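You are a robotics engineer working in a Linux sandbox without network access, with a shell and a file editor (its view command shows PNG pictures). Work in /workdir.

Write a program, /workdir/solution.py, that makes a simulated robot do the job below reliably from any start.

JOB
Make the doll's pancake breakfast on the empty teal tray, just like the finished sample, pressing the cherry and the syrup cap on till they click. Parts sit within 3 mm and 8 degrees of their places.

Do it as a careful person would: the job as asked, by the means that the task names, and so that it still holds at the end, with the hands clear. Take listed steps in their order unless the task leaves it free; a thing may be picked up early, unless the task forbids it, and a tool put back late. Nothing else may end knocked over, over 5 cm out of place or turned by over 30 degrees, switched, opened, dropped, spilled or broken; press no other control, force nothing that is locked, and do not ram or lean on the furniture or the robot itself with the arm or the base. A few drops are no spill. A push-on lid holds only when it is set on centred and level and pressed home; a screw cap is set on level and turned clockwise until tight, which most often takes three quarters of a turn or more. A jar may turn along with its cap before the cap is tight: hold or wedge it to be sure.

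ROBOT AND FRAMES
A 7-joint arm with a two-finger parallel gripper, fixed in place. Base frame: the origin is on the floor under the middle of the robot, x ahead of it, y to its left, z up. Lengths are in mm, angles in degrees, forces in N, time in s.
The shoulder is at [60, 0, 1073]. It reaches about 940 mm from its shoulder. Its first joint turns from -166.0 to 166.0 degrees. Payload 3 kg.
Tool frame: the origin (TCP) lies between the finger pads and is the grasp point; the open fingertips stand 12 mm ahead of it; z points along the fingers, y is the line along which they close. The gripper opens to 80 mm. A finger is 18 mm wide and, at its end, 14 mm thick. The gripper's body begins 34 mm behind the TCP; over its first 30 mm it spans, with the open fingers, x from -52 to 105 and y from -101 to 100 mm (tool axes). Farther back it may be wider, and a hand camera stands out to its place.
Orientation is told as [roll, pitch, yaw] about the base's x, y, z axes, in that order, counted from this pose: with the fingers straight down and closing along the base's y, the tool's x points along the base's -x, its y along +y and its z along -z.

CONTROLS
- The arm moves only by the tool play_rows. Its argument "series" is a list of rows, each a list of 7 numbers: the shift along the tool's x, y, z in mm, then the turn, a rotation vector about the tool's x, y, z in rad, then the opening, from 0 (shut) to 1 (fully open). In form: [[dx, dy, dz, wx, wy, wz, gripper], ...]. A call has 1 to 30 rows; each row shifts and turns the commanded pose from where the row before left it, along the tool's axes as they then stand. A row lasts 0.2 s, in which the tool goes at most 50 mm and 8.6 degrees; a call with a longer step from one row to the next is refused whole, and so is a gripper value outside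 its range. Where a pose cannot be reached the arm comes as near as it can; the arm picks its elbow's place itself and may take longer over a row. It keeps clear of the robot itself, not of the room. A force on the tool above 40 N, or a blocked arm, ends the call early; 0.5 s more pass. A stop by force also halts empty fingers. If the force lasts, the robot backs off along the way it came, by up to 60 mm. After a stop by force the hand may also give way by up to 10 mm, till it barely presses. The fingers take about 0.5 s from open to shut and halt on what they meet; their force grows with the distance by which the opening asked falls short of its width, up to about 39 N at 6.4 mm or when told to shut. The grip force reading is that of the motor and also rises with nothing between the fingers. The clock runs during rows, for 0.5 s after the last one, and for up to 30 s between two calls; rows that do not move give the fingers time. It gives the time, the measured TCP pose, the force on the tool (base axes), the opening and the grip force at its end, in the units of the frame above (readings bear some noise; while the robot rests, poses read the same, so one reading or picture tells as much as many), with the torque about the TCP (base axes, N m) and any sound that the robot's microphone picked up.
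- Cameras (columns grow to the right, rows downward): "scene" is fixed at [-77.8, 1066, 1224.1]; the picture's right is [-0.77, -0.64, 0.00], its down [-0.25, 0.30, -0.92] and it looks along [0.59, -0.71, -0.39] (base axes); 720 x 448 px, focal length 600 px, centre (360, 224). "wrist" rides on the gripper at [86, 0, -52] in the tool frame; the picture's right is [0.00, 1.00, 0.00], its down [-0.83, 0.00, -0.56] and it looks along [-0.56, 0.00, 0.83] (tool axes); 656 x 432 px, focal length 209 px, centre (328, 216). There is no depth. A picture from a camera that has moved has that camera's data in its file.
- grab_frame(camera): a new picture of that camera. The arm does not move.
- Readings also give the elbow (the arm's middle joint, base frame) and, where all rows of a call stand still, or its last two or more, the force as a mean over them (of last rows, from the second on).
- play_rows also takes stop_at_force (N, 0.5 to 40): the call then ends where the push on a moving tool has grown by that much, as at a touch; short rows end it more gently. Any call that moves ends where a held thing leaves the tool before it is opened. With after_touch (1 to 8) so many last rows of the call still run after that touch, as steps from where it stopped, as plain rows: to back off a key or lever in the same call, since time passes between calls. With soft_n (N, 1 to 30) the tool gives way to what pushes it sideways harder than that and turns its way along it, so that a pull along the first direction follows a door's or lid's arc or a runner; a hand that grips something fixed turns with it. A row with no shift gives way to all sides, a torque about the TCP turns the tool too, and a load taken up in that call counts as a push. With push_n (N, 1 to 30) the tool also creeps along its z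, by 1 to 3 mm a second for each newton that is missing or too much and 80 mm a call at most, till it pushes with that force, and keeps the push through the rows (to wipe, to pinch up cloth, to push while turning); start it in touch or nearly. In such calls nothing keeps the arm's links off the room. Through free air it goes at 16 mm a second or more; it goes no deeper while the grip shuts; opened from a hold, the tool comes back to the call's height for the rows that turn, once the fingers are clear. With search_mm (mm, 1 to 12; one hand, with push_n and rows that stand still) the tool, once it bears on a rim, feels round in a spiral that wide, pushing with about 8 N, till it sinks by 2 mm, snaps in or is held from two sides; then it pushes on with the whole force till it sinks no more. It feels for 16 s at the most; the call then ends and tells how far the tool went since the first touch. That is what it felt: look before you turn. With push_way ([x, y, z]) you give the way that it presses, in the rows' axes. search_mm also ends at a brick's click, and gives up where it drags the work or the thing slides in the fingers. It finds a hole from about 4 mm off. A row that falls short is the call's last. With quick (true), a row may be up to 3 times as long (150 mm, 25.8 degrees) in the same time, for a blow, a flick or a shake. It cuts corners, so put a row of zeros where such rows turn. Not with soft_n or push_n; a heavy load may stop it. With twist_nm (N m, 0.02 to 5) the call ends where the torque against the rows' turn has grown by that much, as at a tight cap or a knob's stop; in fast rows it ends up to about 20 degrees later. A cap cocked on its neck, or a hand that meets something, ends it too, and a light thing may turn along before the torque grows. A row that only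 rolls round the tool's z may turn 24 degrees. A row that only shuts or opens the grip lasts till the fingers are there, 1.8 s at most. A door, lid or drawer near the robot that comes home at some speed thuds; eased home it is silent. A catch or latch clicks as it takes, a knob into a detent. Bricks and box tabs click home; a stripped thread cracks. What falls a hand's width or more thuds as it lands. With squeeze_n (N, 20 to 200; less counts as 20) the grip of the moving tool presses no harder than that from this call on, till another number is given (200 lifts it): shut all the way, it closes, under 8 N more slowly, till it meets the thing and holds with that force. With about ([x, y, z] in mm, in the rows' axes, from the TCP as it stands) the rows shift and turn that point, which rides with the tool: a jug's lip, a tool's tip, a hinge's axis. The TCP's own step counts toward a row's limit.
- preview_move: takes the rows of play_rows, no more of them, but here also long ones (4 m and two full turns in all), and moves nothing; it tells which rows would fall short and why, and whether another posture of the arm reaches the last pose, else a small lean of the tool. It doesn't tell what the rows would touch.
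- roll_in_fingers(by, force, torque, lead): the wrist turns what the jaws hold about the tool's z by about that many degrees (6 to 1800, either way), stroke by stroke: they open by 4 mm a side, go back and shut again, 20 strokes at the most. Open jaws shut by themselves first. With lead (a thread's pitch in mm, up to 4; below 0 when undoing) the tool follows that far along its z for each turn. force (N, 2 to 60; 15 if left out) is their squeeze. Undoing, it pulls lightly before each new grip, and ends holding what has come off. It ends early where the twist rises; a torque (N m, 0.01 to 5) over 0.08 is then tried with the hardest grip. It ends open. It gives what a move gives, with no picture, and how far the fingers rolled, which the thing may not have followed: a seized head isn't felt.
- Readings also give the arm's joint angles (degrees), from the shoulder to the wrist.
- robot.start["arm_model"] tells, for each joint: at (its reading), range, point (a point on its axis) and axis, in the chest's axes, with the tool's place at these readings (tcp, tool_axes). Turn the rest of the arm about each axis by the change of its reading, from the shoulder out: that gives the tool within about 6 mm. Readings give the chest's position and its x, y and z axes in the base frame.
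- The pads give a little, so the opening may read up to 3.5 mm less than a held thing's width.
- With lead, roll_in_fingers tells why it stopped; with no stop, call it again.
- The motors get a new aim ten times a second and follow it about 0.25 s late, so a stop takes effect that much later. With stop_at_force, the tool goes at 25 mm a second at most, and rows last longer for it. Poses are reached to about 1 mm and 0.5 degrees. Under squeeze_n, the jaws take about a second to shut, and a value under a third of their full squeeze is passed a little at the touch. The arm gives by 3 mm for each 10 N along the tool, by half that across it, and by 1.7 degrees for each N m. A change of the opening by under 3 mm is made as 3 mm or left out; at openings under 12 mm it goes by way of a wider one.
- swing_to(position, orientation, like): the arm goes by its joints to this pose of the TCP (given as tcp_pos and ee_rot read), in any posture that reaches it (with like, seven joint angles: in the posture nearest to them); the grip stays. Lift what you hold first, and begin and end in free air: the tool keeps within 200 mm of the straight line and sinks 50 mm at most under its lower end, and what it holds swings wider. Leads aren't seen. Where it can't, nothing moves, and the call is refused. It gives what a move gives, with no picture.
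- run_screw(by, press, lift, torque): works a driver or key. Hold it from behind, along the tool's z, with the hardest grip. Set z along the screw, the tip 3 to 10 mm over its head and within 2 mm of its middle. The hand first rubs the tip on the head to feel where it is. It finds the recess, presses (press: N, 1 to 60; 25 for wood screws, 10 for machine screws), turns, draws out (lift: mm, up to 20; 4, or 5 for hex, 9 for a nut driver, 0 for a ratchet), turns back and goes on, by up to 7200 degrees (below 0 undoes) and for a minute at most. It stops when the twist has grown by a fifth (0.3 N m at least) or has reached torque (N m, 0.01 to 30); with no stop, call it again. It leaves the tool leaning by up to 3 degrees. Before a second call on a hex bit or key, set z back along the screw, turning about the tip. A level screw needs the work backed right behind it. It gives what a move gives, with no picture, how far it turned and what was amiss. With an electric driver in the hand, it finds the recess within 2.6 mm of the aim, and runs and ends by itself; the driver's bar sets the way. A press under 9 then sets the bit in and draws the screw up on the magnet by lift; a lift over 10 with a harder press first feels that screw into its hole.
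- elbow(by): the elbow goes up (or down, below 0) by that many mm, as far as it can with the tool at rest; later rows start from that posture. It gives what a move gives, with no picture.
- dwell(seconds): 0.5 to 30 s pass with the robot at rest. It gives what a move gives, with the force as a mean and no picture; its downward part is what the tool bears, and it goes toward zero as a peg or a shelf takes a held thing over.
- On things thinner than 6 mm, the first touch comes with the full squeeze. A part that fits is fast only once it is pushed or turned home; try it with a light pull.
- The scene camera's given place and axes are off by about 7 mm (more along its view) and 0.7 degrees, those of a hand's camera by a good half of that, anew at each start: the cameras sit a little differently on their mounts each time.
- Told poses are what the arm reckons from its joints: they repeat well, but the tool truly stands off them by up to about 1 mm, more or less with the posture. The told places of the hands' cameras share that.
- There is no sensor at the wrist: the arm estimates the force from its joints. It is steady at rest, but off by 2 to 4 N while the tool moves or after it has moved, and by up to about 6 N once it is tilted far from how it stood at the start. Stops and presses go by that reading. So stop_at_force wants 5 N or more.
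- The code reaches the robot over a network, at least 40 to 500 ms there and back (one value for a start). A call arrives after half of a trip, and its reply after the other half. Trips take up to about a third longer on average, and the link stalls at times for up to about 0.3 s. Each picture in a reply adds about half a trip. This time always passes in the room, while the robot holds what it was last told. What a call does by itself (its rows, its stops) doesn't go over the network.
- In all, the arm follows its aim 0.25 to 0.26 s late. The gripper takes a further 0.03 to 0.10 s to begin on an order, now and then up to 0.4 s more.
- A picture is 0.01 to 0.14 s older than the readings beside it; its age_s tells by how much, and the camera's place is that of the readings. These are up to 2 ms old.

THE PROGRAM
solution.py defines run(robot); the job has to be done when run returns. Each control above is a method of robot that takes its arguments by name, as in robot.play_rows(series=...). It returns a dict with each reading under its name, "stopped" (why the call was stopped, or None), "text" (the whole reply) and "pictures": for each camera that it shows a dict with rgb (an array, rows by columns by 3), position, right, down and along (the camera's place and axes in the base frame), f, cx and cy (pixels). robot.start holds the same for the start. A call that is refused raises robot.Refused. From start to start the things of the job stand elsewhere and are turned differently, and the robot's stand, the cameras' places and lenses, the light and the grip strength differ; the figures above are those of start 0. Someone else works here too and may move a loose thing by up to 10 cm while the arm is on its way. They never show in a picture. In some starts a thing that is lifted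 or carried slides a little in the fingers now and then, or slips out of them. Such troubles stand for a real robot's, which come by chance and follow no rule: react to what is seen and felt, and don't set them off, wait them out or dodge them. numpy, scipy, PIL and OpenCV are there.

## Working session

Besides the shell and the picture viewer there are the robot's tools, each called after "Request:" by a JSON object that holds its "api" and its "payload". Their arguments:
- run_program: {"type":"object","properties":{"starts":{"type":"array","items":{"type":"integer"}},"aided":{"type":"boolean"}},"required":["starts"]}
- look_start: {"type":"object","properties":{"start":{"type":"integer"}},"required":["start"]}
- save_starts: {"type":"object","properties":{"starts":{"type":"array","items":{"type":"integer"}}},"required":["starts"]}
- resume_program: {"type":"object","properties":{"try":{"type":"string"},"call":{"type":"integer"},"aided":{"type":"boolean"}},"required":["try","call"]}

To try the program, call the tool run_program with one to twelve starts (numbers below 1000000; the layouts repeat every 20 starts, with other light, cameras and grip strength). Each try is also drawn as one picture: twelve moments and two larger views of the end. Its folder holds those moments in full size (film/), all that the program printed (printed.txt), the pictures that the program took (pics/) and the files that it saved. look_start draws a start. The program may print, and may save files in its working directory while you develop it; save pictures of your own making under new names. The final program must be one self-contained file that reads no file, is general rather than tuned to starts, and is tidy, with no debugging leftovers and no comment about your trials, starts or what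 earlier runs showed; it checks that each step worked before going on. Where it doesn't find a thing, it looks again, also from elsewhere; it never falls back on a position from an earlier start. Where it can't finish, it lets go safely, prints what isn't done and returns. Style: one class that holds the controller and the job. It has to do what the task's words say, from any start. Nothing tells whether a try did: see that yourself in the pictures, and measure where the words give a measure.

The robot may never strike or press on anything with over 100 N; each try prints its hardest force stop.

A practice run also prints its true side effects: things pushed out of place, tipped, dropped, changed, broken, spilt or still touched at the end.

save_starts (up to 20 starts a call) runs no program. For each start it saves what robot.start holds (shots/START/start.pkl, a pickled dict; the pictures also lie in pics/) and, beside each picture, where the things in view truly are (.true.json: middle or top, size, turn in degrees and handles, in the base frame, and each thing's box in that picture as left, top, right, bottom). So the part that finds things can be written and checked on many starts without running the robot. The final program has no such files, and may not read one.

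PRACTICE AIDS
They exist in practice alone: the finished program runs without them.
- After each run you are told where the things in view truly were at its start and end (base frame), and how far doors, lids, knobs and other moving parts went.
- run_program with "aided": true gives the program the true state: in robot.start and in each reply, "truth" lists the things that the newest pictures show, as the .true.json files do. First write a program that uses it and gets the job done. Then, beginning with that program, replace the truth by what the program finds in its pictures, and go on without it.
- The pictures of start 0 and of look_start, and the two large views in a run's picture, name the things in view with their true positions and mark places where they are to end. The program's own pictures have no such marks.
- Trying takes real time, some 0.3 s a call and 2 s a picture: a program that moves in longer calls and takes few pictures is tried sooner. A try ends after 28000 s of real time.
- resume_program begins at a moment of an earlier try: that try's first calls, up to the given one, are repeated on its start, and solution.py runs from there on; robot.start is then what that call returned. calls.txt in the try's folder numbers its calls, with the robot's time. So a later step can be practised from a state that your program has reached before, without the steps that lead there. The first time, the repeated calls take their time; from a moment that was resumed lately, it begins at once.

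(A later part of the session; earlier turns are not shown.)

```bash
cd /workdir/w; cat src/j_job.py
```

```text
    # ------------------------------------------------------------------ the table

    def survey(self, spots):
        """Looks over the table: notes the sample, the loose parts and tall clutter."""
        self.rise()
        self.opening = 80.0
        views = [self.look_down(on_tray(self.tray, (u, v, 0)), 230) for u, v in spots]
        if not self.samples:
            trays = [fit for view in views for fit in self.seek_tray(view, self.tray[2])
                     if np.linalg.norm(fit[1][:2] - self.tray[:2]) > TRAY_SIZE[1]]
            self.samples = [max(trays, key=lambda fit: fit[2])[1]] if trays else []
        self.note(views)
        self.clutter = self.carve(views)

    def carve(self, views):
        """Points high enough to meet the hand's body that look wooden from every side."""
        points = on_tray(self.tray, np.mgrid[-500:560:6, -300:260:6, 38:90:10].reshape(3, -1).T)
        things = [(part.kind, part.foot) for part in self.loose]
        things += [(step.kind, on_tray(sample, step.seat)) for sample in self.samples for step in STEPS]
        things += [(step.kind, on_tray(self.tray, step.seat)) for step in self.placed]
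        seen, wooden = np.zeros(len(points)), np.zeros(len(points))
        for view in views:
            free, pixels = view.free.copy(), self.project(view, points).reshape(-1, 6, 2)
            for kind, foot in things:
                ends = np.vstack([circle(0, 0, kind.radius + 3, z, 12)[0] for z in (0, kind.height + 2)])
                cv2.fillConvexPoly(free, cv2.convexHull(np.int32(self.project(view, foot + ends))), 0)
            red, green, blue = self.sample(view.rgb, pixels, cv2.INTER_LINEAR).reshape(-1, 3).T
            shown = self.sample(free, pixels, cv2.INTER_NEAREST).ravel() > 0
            seen += shown
            wooden += shown & (green > 1.3 * blue + 2) & (red > 1.1 * green)
        return points[(seen >= 2) & (wooden > 0.8 * seen)]

    def on_a_tray(self, foot):
        return any((np.abs(in_tray(tray, foot)[:2]) < TRAY_SIZE / 2 + 4).all() for tray in [self.tray, *self.samples])

    def note(self, views, centre=None):
        """Brings the list of loose parts up to date with what the views show."""
        for part in self.loose:
            if sum(self.shows(view, part.kind, part.foot) for view in views) >= 2:
                part.foot, score = self.rate(views, part.kind, part.foot)
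                part.score = max(score, part.score) if score > 0.3 else 0
        found = [part for part in self.detect(views, self.tray[2], centre) if not self.on_a_tray(part.foot)]
        self.loose = self.distinct(self.loose + found)

    def known(self, kind):
        """The surest loose part of a kind; the table is searched again if none is known."""
        for spots in (None, *SEARCHES):
            if spots:
                self.survey(spots)
            parts = [part for part in self.loose if part.kind is kind]
            if parts:
                return max(parts, key=lambda part: part.score)
        raise Trouble(f"no {kind.name} was found")

    def forget(self, part):
        self.loose = [other for other in self.loose if other is not part]

    # ------------------------------------------------------------------ taking a part

    def approach(self, step):
        """Brings the open hand over a part and measures it afresh; returns it and where to grip."""
        kind, part = step.kind, self.known(step.kind)
        spin = self.label_error(part.views, part.foot)[0] if kind is BOTTLE else None
        plan = self.plan_grasp(part, on_tray(self.tray, step.seat), spin)
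        axes, spot, earlier = tool_axes(*plan.attitude), part.foot, part.views
        self.rise()
        self.straighten()
        self.opening = 2 * kind.radius + 10
        above = np.r_[spot[:2], self.tray[2] + TRAVEL]
        aside = 60 * axes[:, 1] * np.sign(axes[:, 1] @ (self.tcp - spot) + 0.1)
        views = [self.look_from(above + aside + (axes @ CAMERA) * UP, [plan.attitude])]
        self.move(above)
        self.move(spot + 68 * UP)
        views.append(self.look())
        self.note(views, spot)
        parts = [part for part in self.loose if part.kind is kind and np.linalg.norm(part.foot - spot) < 10]
        if not parts:
            raise Trouble(f"the {kind.name} is not where it was seen")
        part = parts[0]
        part.foot, _ = self.rate(views, kind, part.foot)
        self.trace("near", foot=part.foot, kind=kind, scores=[self.rate([view], kind, part.foot)[1] for view in views])
        if self.rate([view for view in views if self.shows(view, kind, part.foot)][-1:], kind, part.foot)[1] < 0.3:
            self.forget(part)
            raise Trouble(f"the {kind.name} does not show clearly")
        if self.clearance(self.obstacles(part), part.foot + plan.offset, axes,
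                          self.hand_boxes(self.opening)) < min(plan.room - 1, 3):
            raise Trouble(f"something stands too near the {kind.name}")
        part.views = views + earlier
        self.tried.append(plan.attitude[0])
        return part, part.foot + plan.offset

    def pick(self, step):
        kind = step.kind
        part, position = self.approach(step)
        self.move(position + (kind.height - kind.tip + 6) * UP)
        if self.lower(position + 5 * UP, 3) > 2:
            raise Trouble(f"the fingers met something beside the {kind.name}")
        self.lower(position, 1)
        self.set_fingers(0)
        self.held = SimpleNamespace(kind=kind, foot=(part.foot - self.tcp) @ self.tool * [1, 0, 1],
                                    pitch=self.bearing[1], yaw=None)
        if not self.holding():
            self.held = None
            raise Trouble(f"the fingers missed the {kind.name}")
        self.forget(part)
        if not self.on_a_tray(part.foot):
            self.cleared.append(part.foot.copy())
        if kind is BOTTLE:
            self.held.yaw = self.bearing[0] + self.label_error([self.look()] + part.views, part.foot)[0]

    # ------------------------------------------------------------------ placing it

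    def lower(self, goal, step=1.5):
        """Goes down to a goal or till something firm is met; returns the height that is left."""
        for _ in range(5):
            before = self.tcp[2]
            if not self.move(goal, step=step, touch=TOUCH) or self.tcp[2] > before - 1.2 or self.tcp[2] < goal[2] + 3:
                break
        return self.tcp[2] - goal[2]

    def carry(self, foot, attitude):
        """Carries the held part over to a place, no higher than its way demands."""
        kind, points = self.held.kind, self.obstacles()
        goal = foot - tool_axes(*attitude) @ self.held.foot
        around = np.array([[-kind.radius, kind.radius]] * 2 + [[-kind.height, 0]]) + self.held.foot[:, None]
        boxes = np.concatenate([self.hand_boxes(self.width), [around]])
        way = self.path(goal, *attitude, 12)
        tallest = max((part.kind.height for part in self.loose), default=0)
        lowest = max(goal[2], goal[2] - foot[2] + self.tray[2] + tallest + 10, self.aim[2])
        for height in np.arange(lowest, max(lowest, self.tray[2] + TRAVEL) + 20, 8):
            if all(self.clearance(self.near(points, place), np.r_[place[:2], height], axes, boxes) > 9
                   for place, axes in way):
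                break
        self.move(np.r_[self.aim[:2], height], step=15)
        self.move(np.r_[goal[:2], height], attitude, step=30)
        if height > goal[2] + 1:
            self.move(goal, step=15)

    def release(self):
        kind, self.held = self.held.kind, None
        self.set_fingers(2 * kind.radius + 8)
        self.move(self.aim + 20 * UP, step=8)

    def put_down(self):
        """Sets the held part down on the table, on the roomiest spot that a part was taken from."""
        kind, points = self.held.kind, self.obstacles()
        spot = max(self.cleared, key=lambda spot: min(60, np.linalg.norm((points - spot)[:, :2], axis=1).min())
                   - 0.3 * max(0, np.linalg.norm((spot - self.shoulder)[:2]) - 680)
                   - 0.02 * np.linalg.norm(spot - self.tcp))
        attitude = self.plan_release(spot).attitude
        self.carry(spot + 22 * UP, attitude)
        self.lower(spot - tool_axes(*attitude) @ self.held.foot - 2.5 * UP)
        self.release()
        self.loose.append(SimpleNamespace(kind=kind, foot=spot.copy(), score=0.5, views=[]))

    def hover(self, step):
        """Carries the held part over its seat; returns how to let go of it and the tray's pose from there."""
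        depth = step.entry - step.seat[2]
        for _ in range(3):
            seat = on_tray(self.tray, step.seat)
            plan = self.plan_release(seat, (0,) if step.click else np.arange(0, depth - 3, 1.0), self.held.yaw)
            self.carry(seat + (depth + 14) * UP, plan.attitude)
            tray, marks = self.fit_tray(self.look(), self.tray)
            self.trace("hover", step=step, plan=plan, tray=tray, marks=marks, slide=0)
            if marks > 40 and np.linalg.norm(tray[:2] - self.tray[:2]) < (4 if marks > 100 else 2.5):
                return plan, self.tray + np.clip((marks - 80) / 60, 0, 1) * (tray - self.tray) * [1, 1, 0, 1]
            self.follow_tray()
        raise Trouble("the tray does not show where it stood")

    def place(self, step):
        kind, depth = step.kind, step.entry - step.seat[2]
        plan, tray = self.hover(step)
        axes = tool_axes(*plan.attitude)
        ringed = step.seat[2] == TRAY_FLOOR  # a part that bears on a ring's wall cants in the fingers
        for nudge in NUDGES[len(self.tried) // 2:][:1] if ringed else NUDGES:
            goal = on_tray(tray, step.seat) + turn(plan.attitude[0])[:, :2] @ nudge - axes @ self.held.foot
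            self.clicked = False
            self.move(goal + (depth + 8) * UP, step=3)
            self.lower(goal + (plan.lift if kind.soft and plan.lift else -1.5) * UP)
            left = self.tcp[2] - goal[2]
            self.trace("down", left=left, clicked=self.clicked)
            if self.clicked or left < max(depth - 3, plan.lift + 1.5):
                break
            self.move(self.aim + 4 * UP, step=3)
        else:
            raise Trouble(f"the {kind.name} does not go onto its seat")
        for force in (12, 18):
            if step.click and not self.clicked:
                self.move(np.r_[self.aim[:2], goal[2] - 8], step=1, touch=force)
                self.trace("press", left=self.tcp[2] - goal[2], clicked=self.clicked)
                self.move(np.r_[self.aim[:2], self.tcp[2]])
        self.release()
        if step.click and not self.clicked:
            self.press(on_tray(tray, step.seat) + kind.height * UP)
        self.rise(step.seat[2] + 75)

    def press(self, top):
        """Presses on a part's top with the shut fingertips till it clicks."""
        self.move(top + 24 * UP, (self.bearing[0], 0), step=10)
        self.set_fingers(0)
        self.lower(top + 13 * UP)
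        for force in (12, 20, 28):
            if not self.clicked:
                self.move(top + 2 * UP, step=1, touch=force)
                self.trace("top press", left=self.tcp[2] - top[2] - 12, clicked=self.clicked)
        self.move(top + 24 * UP, step=5)
        self.opening = 40.0

    def seated(self, step):
        """The foot of the part on a step's seat; None if it does not show there from any side."""
        seat = on_tray(self.tray, step.seat)
        for twist in (None, -45, 135):
            if twist is not None:
                self.rise()
                self.move(np.r_[seat[:2], self.tray[2] + TRAVEL + step.seat[2] / 2], (self.heading(seat) + twist, 0))
            view = self.look()
            tray, marks = self.fit_tray(view, self.tray)
            foot, score = self.rate([view], step.kind._replace(channel=None), on_tray(tray, step.seat))
            off = in_tray(tray, foot) - step.seat
            if marks > 100 and np.linalg.norm(tray[:2] - self.tray[:2]) > 1.5:
                self.tray = np.r_[tray[:2], self.tray[2], tray[3]]
            self.trace("check", off=off, score=score, marks=marks, clicked=self.clicked)
            if score > 0.3 and np.linalg.norm(off) < 3:
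                return foot
        return None

    def check(self, step):
        """Makes sure that the part just let go sits on its seat, has clicked and faces the right way."""
        foot = self.seated(step)
        if foot is None:
            raise Trouble(f"the {step.kind.name} does not show on its seat")
        if step.click and not self.clicked:
            self.press(foot + step.kind.height * UP)
            if not self.clicked:
                raise Trouble(f"the {step.kind.name} did not click")
        if step.kind is BOTTLE:
            views = []
            for side in (0, 180, 90, -90):
                self.move(self.aim, (self.tray[3] + LABEL_BEARING + 180 + side, 0))
                views.append(self.look())
                foot, _ = self.rate(views, BOTTLE, foot)
                error, shown = self.label_error(views, foot)
                self.trace("label", error=error, shown=shown)
                if shown > 0.6:
                    break
            if abs(error) > 5:
                self.loose.append(SimpleNamespace(kind=BOTTLE, foot=foot, score=1.0, views=views))
                raise Trouble("the bottle's label faces the wrong way")

    # ------------------------------------------------------------------ the job

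    def trace(self, *a, **k):
        pass

    def recover(self):
        """Leaves the hand empty and clear after something went wrong."""
        for last in (False, False, True):
            try:
                if self.held:
                    self.put_down()
                return self.rise()
            except Trouble:
                if last:
                    raise

    def build(self, step):
        self.tried = []
        for _ in range(5):
            try:
                self.pick(step)
                self.place(step)
                self.check(step)
                self.placed.append(step)
                return
            except (Trouble, self.robot.Refused) as trouble:
                print(trouble)
                self.trace("trouble", text=str(trouble))
                self.recover()
                if "was found" in str(trouble):
                    return

    def finish(self):
        """Lets go of what is still held, takes the hand away and tells what is not done."""
        try:
            if self.held:
                self.lower(np.r_[self.aim[:2], self.tray[2] + 14])
                self.release()
            if self.tray is not None:
                self.rise(200)
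        except (Trouble, self.robot.Refused) as trouble:
            print(trouble)
        missing = [step.kind.name for step in STEPS if step not in self.placed]
        print("Not done: " + ", ".join(missing) if missing else "The breakfast is made.")

    def run(self):
        try:
            self.find_tray()
            self.feel_height()
            self.survey(SEARCHES[0])
            for k, step in 2 * list(enumerate(STEPS)):
                below = [other for other in STEPS[:k] if other.seat[:2] == step.seat[:2]]
                if step not in self.placed and all(other in self.placed for other in below):
                    self.build(step)
        except (Trouble, self.robot.Refused) as trouble:
            print(trouble)
        self.finish()
```

```bash
cd /workdir/w; cat src/m_arm.py src/p_plan.py src/v_fit.py src/v_det.py
```

```text
    """The arm's controller, its eyes and the job."""

    def __init__(self, robot):
        self.robot = robot
        self.shoulder = np.add(robot.start["arm_model"]["point"][1], robot.start["chest position"])
        self.clicked = False
        self.read(robot.start)
        self.aim, self.aim_axes, self.opening = self.tcp, self.tool, 80.0
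        self.bearing = self.attitude()
        self.mount = np.zeros(6)            # the wrist camera's shift (mm) and turn (0.01 rad)
        self.gain = np.ones(3, np.float32)  # its white balance
        self.tray, self.samples, self.clutter = None, [], np.zeros((0, 3))
        self.loose, self.placed, self.cleared = [], [], []
        self.held, self.tried = None, []

    # ------------------------------------------------------------------ the arm

    def read(self, reply):
        self.tcp, self.tool = np.array(reply["tcp_pos"], float), tool_axes(*reply["ee_rot"][::-1])
        self.width, self.joints = reply["gripper_width"], reply["joint angles"]
        heard = " ".join(line for line in reply["text"].splitlines() if line.startswith("heard"))
        self.clicked |= "snap" in heard or "click" in heard

    def heading(self, position):
        return np.degrees(np.arctan2(*(position - self.shoulder)[1::-1]))

    def attitude(self):
        """The yaw and pitch that the tool is aimed at."""
        return Rotation.from_matrix(self.aim_axes @ tool_axes(0)).as_euler("xyz", degrees=True)[:0:-1]

    def twist(self, position, yaw):
        return (yaw - self.heading(position) + 135) % 360 - 135

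    def stretch(self, position, axes):
        """The distance from the shoulder to the wrist when the tool has this pose."""
        flange = position - 210 * axes[:, 2] - self.shoulder
        outward = flange - (flange @ axes[:, 2]) * axes[:, 2]
        return np.linalg.norm(flange - 88 * outward / np.linalg.norm(outward))

    def strain(self, position, axes):
        """How far a pose lies beyond what the arm reaches with ease; the wrist bends outward only so far."""
        stretch, lean = self.stretch(position, axes), axes[:, 2] @ turn(self.heading(position))[:, 0]
        distance = np.linalg.norm((position - self.shoulder)[:2])
        return max(0, stretch - REACH[1], REACH[0] - stretch, 290 + 300 * lean - distance)

    def within_reach(self, position, axes, limits=REACH):
        """The nearest place at the same height and heading that the arm reaches with ease."""
        outward = turn(self.heading(position))[:, 0]
        for _ in range(10):
            stretch = self.stretch(position, axes)
            position = position + outward * (np.clip(stretch, *limits) - stretch)
        return position

    def path(self, position, yaw, pitch, step):
        """Poses along the straight way to a pose, with the wrist kept inside its range."""
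        start_yaw, start_pitch = self.attitude()
        start = np.r_[self.aim, self.twist(self.aim, start_yaw), start_pitch]
        change = np.r_[position, self.twist(position, yaw), pitch] - start
        swing = np.abs(change[3:]).sum() + 1.6 * abs(self.heading(position) - self.heading(self.aim))
        count = int(max(np.linalg.norm(change[:3]) / step, swing / 7)) + 1
        stops = start + np.arange(1, count + 1)[:, None] / count * change
        poses = [(stop[:3], tool_axes(stop[3] + self.heading(stop[:3]), stop[4])) for stop in stops]
        limits = sorted([*REACH, self.stretch(self.aim, self.aim_axes), self.stretch(*poses[-1])])[::3]
        return [(self.within_reach(place, axes, limits), axes) for place, axes in poses]

    def play(self, poses, **options):
        """Plays rows through these poses; returns why they were stopped, or None."""
        rows, (place, axes) = [], (self.aim, self.aim_axes)
        for next_place, next_axes in poses:
            spin = Rotation.from_matrix(axes.T @ next_axes).as_rotvec()
            rows.append([*((next_place - place) @ axes).tolist(), *spin.tolist(), self.opening / 80])
            place, axes = next_place, next_axes
        reply = self.robot.play_rows(series=rows, squeeze_n=SQUEEZE, **options)
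        self.read(reply)
        short = "out of reach" in reply["text"]
        stopped = reply["stopped"] or ("out of reach" if short and np.linalg.norm(self.tcp - place) > 5 else None)
        # The joints stick a little, so the reading only nudges the reckoned aim.
        trust = 1.0 if stopped or short else 0.25
        self.aim = place + trust * (self.tcp - place)
        self.aim_axes = axes @ Rotation.from_rotvec(
            trust * Rotation.from_matrix(axes.T @ self.tool).as_rotvec()).as_matrix()
        return stopped

    def move(self, position, attitude=None, step=33.0, touch=None):
        """Moves in a straight line; with touch (N), returns whether a touch ended the move."""
        self.bearing = self.bearing if attitude is None else attitude
        options = {} if touch is None else {"stop_at_force": touch}
        for _ in range(12):
            poses = self.path(position, *self.bearing, step)
            stopped = self.play((poses + poses[-1:])[:30], **options)
            if self.held and not self.holding():
                kind, self.held = self.held.kind, None
                raise Trouble(f"the {kind.name} slipped out")
            if stopped and "force" in stopped and touch:
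                return True
            if stopped and "left the tool" not in stopped:
                raise Trouble(f"the arm was held up ({stopped})")
            if not touch and np.linalg.norm(self.tcp - self.aim) > 4:
                raise Trouble("the arm met something")
            if not stopped and len(poses) <= 30:
                return False
        raise Trouble("the arm did not arrive")

    def rise(self, height=TRAVEL, step=30.0):
        if self.aim[2] < self.tray[2] + height - 1:
            self.move(np.r_[self.aim[:2], self.tray[2] + height], step=step)

    def straighten(self):
        """The elbow wanders off sideways as the arm works; this brings it back up."""
        if abs(self.joints[2]) > 25:
            self.read(self.robot.elbow(by=200))
        if abs(self.joints[2]) > 55:
            self.rise(TRAVEL + 70)
            yaw, pitch = self.bearing
            self.read(self.robot.swing_to(
                position=self.aim.tolist(), orientation=[0, float(pitch), float(wrapped(yaw))],
                like=[float(self.heading(self.aim)), 15, 0, 120, 0, 70, float(-self.twist(self.aim, yaw))]))

    def set_fingers(self, opening):
        self.opening = float(np.clip(opening, 0, 80))
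        if self.play([(self.aim, self.aim_axes)] * 3):
            self.play([(self.aim, self.aim_axes)] * 3)

    def holding(self):
        return self.width > 0.8 * self.held.kind.radius

    def look(self):
        view = self.make_view(self.robot.grab_frame(camera="wrist")["pictures"]["wrist"], self.width)
        view.rgb *= self.gain
        return view

    def look_from(self, place, attitudes):
        """Takes a picture with the camera at or near a place, in the first attitude that reaches."""
        choices = []
        for attitude in attitudes:
            axes = tool_axes(*attitude)
            wanted = place - axes @ CAMERA
            position = self.within_reach(wanted, axes)
            choices.append((np.linalg.norm(position - wanted) // 20, len(choices), position, attitude))
        self.move(*min(choices)[2:])
        return self.look()

    def look_down(self, spot, height):
        heading = self.heading(spot)
        return self.look_from(spot + height * UP, [(heading, 20), (heading + 180, 20)])

    # ------------------------------------------------------------------ room for the hand

    @staticmethod
    def hand_boxes(opening):
        """The hand as boxes (x, y and z ranges) in tool axes: pads, fingers, body, camera bar."""
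        half = opening / 2
        return np.array([
            [(-9, 9), (half, half + 14.5), (-7, 12)], [(-9, 9), (-half - 14.5, -half), (-7, 12)],
            [(-11, 11), (half, half + 27), (-34, -7)], [(-11, 11), (-half - 27, -half), (-34, -7)],
            [(-26, 26), (-102, 102), (-75, -34)], [(-53, 108), (-22, 22), (-120, -50)]], float)

    @staticmethod
    def solid(kind, foot):
        """Points over the surface of an upright part."""
        profile = (kind.body or kind).profile
        heights, radii = np.transpose(profile if len(profile) > 2 else [(0, kind.radius)])
        rings = [(np.interp(z, heights, radii), z) for z in np.arange(kind.height, 0, -6)]
        rings += [(r, kind.height) for r in np.arange(rings[0][0] - 9, 0, -9)]
        return foot + np.vstack([circle(0, 0, r, z, 8 + int(r))[0] for r, z in rings])

    def kit(self, tray, steps):
        """Points over a tray's rim and spindle and over the parts that stand on it."""
        rim = [rectangle(-110 + inset, 110 - inset, -65 + inset, 65 - inset, RIM_TOP, 5)[0] for inset in (0, 4)]
        spindle = [circle(*SPINDLE, 1.5, z, 4)[0] for z in np.arange(SPINDLE_TOP, RIM_TOP, -5)]
        return on_tray(tray, np.vstack(rim + spindle + [self.solid(step.kind, step.seat) for step in steps]))

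    def obstacles(self, but=None):
        return np.vstack([self.clutter, self.kit(self.tray, self.placed),
                          *(self.kit(sample, STEPS) for sample in self.samples),
                          *(self.solid(part.kind, part.foot) for part in self.loose if part is not but)])

    @staticmethod
    def clearance(points, position, axes, boxes):
        """The least gap between the points and the hand's boxes; below 0 where they overlap."""
        local = ((points - position) @ axes)[:, None]
        beyond = np.maximum(boxes[..., 0] - local, local - boxes[..., 1])
        gaps = np.linalg.norm(np.maximum(beyond, 0), axis=2) + np.minimum(beyond.max(axis=2), 0)
        return gaps.min(initial=50.0)

    @staticmethod
    def near(points, spot, distance=150):
        return points[np.linalg.norm((points - spot)[:, :2], axis=1) < distance]

    def plan_grasp(self, part, seat, spin):
        """The attitude with most room round a part; with spin, one that lets it be turned so far."""
        points, plans = self.obstacles(part), []
        around_part, around_seat = self.near(points, part.foot), self.near(points, seat)
        boxes = self.hand_boxes(2 * part.kind.radius + 10)
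        for pitch in (0, 10, 20, 30, 40):
            lean = np.radians(pitch)
            offset = (part.kind.tip + 12 * np.cos(lean) + 9 * np.sin(lean)) * UP
            for twist in TWISTS:
                attitude = (self.heading(part.foot) + twist, pitch)
                axes = tool_axes(*attitude)
                strain = max(self.strain(part.foot + lift, axes) for lift in (offset, TRAVEL * UP))
                if strain > 20:
                    continue
                room = self.clearance(around_part, part.foot + offset, axes, boxes)
                cost = (0.2 * pitch - min(room, 10) - 3 * min(room, 3) + 0.4 * strain + 0.005 * abs(twist - 45)
                        + 3 * sum(abs(wrapped(attitude[0] - yaw)) < 30 for yaw in self.tried))
                if spin is not None:
                    axes = tool_axes(attitude[0] + spin, pitch)
                    cost += 6 * (not TWISTS[0] <= self.twist(seat, attitude[0] + spin) <= TWISTS[-1]
                                 or self.clearance(around_seat, seat + offset, axes, boxes) < 4)
                plans.append(SimpleNamespace(cost=cost, room=room, offset=offset, attitude=attitude))
        if not plans:
            raise Trouble(f"the {part.kind.name} is out of reach")
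        return min(plans, key=lambda plan: plan.cost)

    def plan_release(self, seat, lifts=(0,), yaw=None):
        """The attitude with most room at a seat, near a yaw if given, and how far above it to let go."""
        points, plans = self.near(self.obstacles(), seat), []
        boxes = self.hand_boxes(2 * self.held.kind.radius + 7.5)
        inward = self.tray[:3] - seat
        for twist in np.array(TWISTS) + (0 if yaw is None else (self.twist(seat, yaw) + 2.5) % 5 - 2.5):
            attitude = (self.heading(seat) + twist, self.held.pitch)
            axes = tool_axes(*attitude)
            position = seat - axes @ self.held.foot
            for lift in lifts:
                room = self.clearance(points, position + lift * UP, axes, boxes)
                if room > 2:
                    break
            cost = (0.5 * lift - min(room, 6) - 3 * min(room, 2) - 0.02 * axes[:, 0] @ inward
                    + self.strain(position, axes)
                    + 0.003 * abs(twist - self.twist(self.aim, self.bearing[0])))
            if yaw is not None:
                miss = abs(wrapped(attitude[0] - yaw))
                cost += min(miss, 5) + 0.02 * miss + 20 * (room < 2)
            plans.append(SimpleNamespace(cost=cost, room=room, lift=lift, attitude=attitude))
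        return min(plans, key=lambda plan: plan.cost)

    # ------------------------------------------------------------------ the parts

    def outline(self, view, kind, foot, axes=np.eye(3), count=48):
        """A part's outline in a view: its points (from the foot), pixels and outward normals."""
        points = np.vstack([circle(0, 0, r, z, 40)[0] for z, r in kind.profile]) @ axes.T
        pixels = self.project(view, foot + points)
        hull = cv2.convexHull(np.float32(pixels), returnPoints=False)[:, 0]
        hull = np.r_[hull, hull[0]]
        run = np.r_[0, np.cumsum(np.linalg.norm(np.diff(pixels[hull], axis=0), axis=1))]
        stations = np.linspace(0, run[-1], count, endpoint=False)
        points = np.column_stack([np.interp(stations, run, column) for column in points[hull].T])
        if kind.body:  # only the near half of a label shows
            away = np.cross(axes[:, 2], np.cross(foot - self.camera(view)[0], axes[:, 2]))
            points -= 2 * np.maximum(0, points @ away)[:, None] * away / (away @ away)
        pixels = self.project(view, foot + points)
        along = np.roll(pixels, -1, axis=0) - np.roll(pixels, 1, axis=0)
        return points, pixels, along[:, ::-1] * [1, -1] / (np.linalg.norm(along, axis=1)[:, None] + 1e-9)

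    def part_edges(self, view, kind, foot, axes, reach):
        """The outline's points found in a view, their pixels and normals, and how many could show."""
        points, pixels, normals = self.outline(view, kind, foot, axes)
        offsets, strengths = self.edges(view, kind.channel, pixels, normals, reach)
        shown = self.visible(view, pixels)
        good = shown & (strengths > max(1.0, 0.15 * np.percentile(strengths, 80)))
        return points[good], (pixels + offsets[:, None] * normals)[good], normals[good], shown.sum()

    def fit_part(self, views, kind, foot, axes=np.eye(3), spread=(20, 20, 0.5), reaches=(5, 3, 2)):
        """Fits a part's foot to its outlines; also tells what share of them then matches."""
        guess = np.array(foot, float)

        def errors(trial):
            return np.concatenate([((self.project(view, trial + points) - pixels) * normals).sum(axis=1)
                                   for view, (points, pixels, normals, _) in zip(views, found)])

        for reach in reaches:
            found = [self.part_edges(view, kind, foot, axes, reach) for view in views]
            foot = foot + least_squares(lambda change: np.r_[
                softened(errors(foot + change), reach / 4), (foot + change - guess) / spread],
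                np.zeros(3), max_nfev=10).x
        found = [self.part_edges(view, kind, foot, axes, 3) for view in views]
        return foot, (np.abs(errors(foot)) < 0.9).sum() / max(30, sum(edges[3] for edges in found))

    def off_tint(self, view, kind, foot, axes=np.eye(3)):
        """How far the colour within a part's outline is from that of its kind."""
        pixels = self.outline(view, kind.body or kind, foot, axes, 16)[1]
        middle = pixels.mean(axis=0)
        inner = middle + np.array([0.3, 0.5, 0.7])[:, None, None] * (pixels - middle)
        red, green, blue = self.sample(view.rgb, inner, cv2.INTER_LINEAR).mean(axis=(0, 1)) + 3
        tint, (low, high) = np.log([green / red, green / blue]), np.transpose(kind.tint)
        return np.maximum(0, np.maximum(low - tint, tint - high)).sum()

    def blobs(self, view, kind, level):
        """Places on a level at which a patch of about a kind's size stands out in its channel."""
        place, cell = self.camera(view)[0], 2.0
        span = np.arange(-1, 1, cell / (1.3 * (place[2] - level))) * 1.3 * (place[2] - level)
        z, radius = np.mean(kind.profile, axis=0)[0], np.max(kind.profile, axis=0)[1]
        grid = np.dstack([*np.meshgrid(span + place[0], span + place[1]), np.full((len(span),) * 2, level + z)])
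        pixels = self.project(view, grid)
        rgb = self.sample(view.rgb, pixels, cv2.INTER_LINEAR)
        image = rgb @ np.float32(kind.channel)
        inner, outer, light = (cv2.GaussianBlur(layer, (0, 0), share * radius / cell) for layer, share in
                               ((image, 0.55), (image, 0.9), (rgb.mean(axis=2), 1.0)))
        answer = (inner - outer) / (light + 10)
        peaks = (answer == cv2.dilate(answer, np.ones((5, 5)))) & (answer > 0.06)
        peaks &= self.sample(view.free, pixels, cv2.INTER_NEAREST) > 0
        return grid[peaks] - z * UP

    def settle(self, view, kind, foot, axes=np.eye(3)):
        """Shifts a part over its level to where its outline best follows the picture's edges."""
        _, pixels, normals = self.outline(view, kind, foot, axes, 32)
        shifts = np.mgrid[-12:13, -12:13].reshape(2, -1).T
        inner, outer = (self.sample(view.rgb, shifts[:, None] + pixels + way * normals, cv2.INTER_LINEAR)
                        for way in (-1.2, 1.2))
        drop = (inner - outer) @ kind.channel
        best = shifts[(np.sign(drop) * np.sqrt(np.abs(drop))).sum(axis=1).argmax()]
        middle = axes[:, 2] * np.mean(kind.profile, axis=0)[0]
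        return self.unproject(view, self.project(view, foot + middle) + best, (foot + middle)[2])[0] - middle

    def shows(self, view, kind, foot):
        """Whether a view looks at a part's place steeply enough, and past the hand."""
        ray = foot - self.camera(view)[0]
        return ((0.27 if kind.body else 0) <= np.linalg.norm(ray[:2]) / -ray[2] < 1.35
                and self.visible(view, self.outline(view, kind, foot, count=16)[1]).mean() > 0.7)

    def rate(self, views, kind, foot, axes=np.eye(3)):
        """Fits a part to the views that show its place; the score is near 1 if it is there."""
        views = [view for view in views if self.shows(view, kind, foot)]
        if not views:
            return foot, 0.0
        foot, share = self.fit_part(views, kind, foot, axes, (5, 5, 0.05), (3, 2))
        tints = sorted(self.off_tint(view, kind, foot, axes) for view in views)
        return foot, share - 2 * np.mean(tints[:-1] or tints)  # glare may spoil one view

    def detect(self, views, level, centre=None):
        """The parts that the views show upright on a level."""
        found = []
        for kind in KINDS:
            tried = []
            for view in views:
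                for foot in self.blobs(view, kind.body or kind, level):
                    if centre is not None and np.linalg.norm(foot - centre) > 130:
                        continue
                    foot = self.settle(view, kind, foot)
                    if self.off_tint(view, kind, foot) > 0.2 or any(
                            np.linalg.norm(foot - other) < 2.5 for other in tried):
                        continue
                    foot, score = self.rate(views, kind, foot)
                    tried.append(foot)
                    if len(views) > 1 and sum(self.shows(other, kind, foot) for other in views) < 2:
                        score -= 0.25
                    found.append(SimpleNamespace(kind=kind, foot=foot, score=score, views=views))
        return found

    @staticmethod
    def distinct(parts):
        """Of parts that would overlap, keeps the surest."""
        kept = []
        for part in sorted(parts, key=lambda part: -part.score):
            if part.score > 0.45 and all(np.linalg.norm(part.foot - other.foot)
                                         > 0.8 * (part.kind.radius + other.kind.radius) for other in kept):
                kept.append(part)
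        return kept

    def label_error(self, views, foot):
        """The turn that would make the bottle's print face like the sample's, and how well it shows."""
        angles = np.arange(360)
        ring, normals = circle(0, 0, BOTTLE.radius, 0, len(angles))
        ink, weight = np.zeros((2, len(angles))), np.full(len(angles), 1e-6)
        for view in views:
            pixels = self.project(view, foot + ring + np.arange(11.5, 23)[:, None, None] * UP)
            green = self.sample(view.rgb, pixels)[..., 1] + 5
            dark = 1 - green / np.percentile(green, 75, axis=0)
            ray = self.camera(view)[0] - foot - ring - 17 * UP
            distance = np.linalg.norm(ray, axis=1)
            facing = np.maximum(0, (ray * normals).sum(axis=1) / distance - 0.25) * (150 / distance) ** 2
            facing *= self.visible(view, pixels[0]) & self.visible(view, pixels[-1])
            ink += facing * np.clip([dark[6:10].mean(axis=0), dark[2:5].mean(axis=0)], 0, 0.3)
            weight += facing
        ink, weight = ink / weight, np.minimum(weight, 0.3)
        # The word "syrup": its line of letters, and below that the tails of the y and the p.
        offsets = wrapped(angles - angles[:, None])
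        line = np.clip((52 - np.abs(offsets)) / 12, 0, 1)
        tails = sum(np.exp(-((offsets - at) / 8) ** 2) for at in (-24, 30))
        best = (((ink[0] - 0.25 * line) ** 2 + (ink[1] - 0.25 * tails) ** 2) @ weight).argmin()
        return wrapped(self.tray[3] + LABEL_BEARING - best), line[best] @ weight / line[best].sum() / 0.3
```

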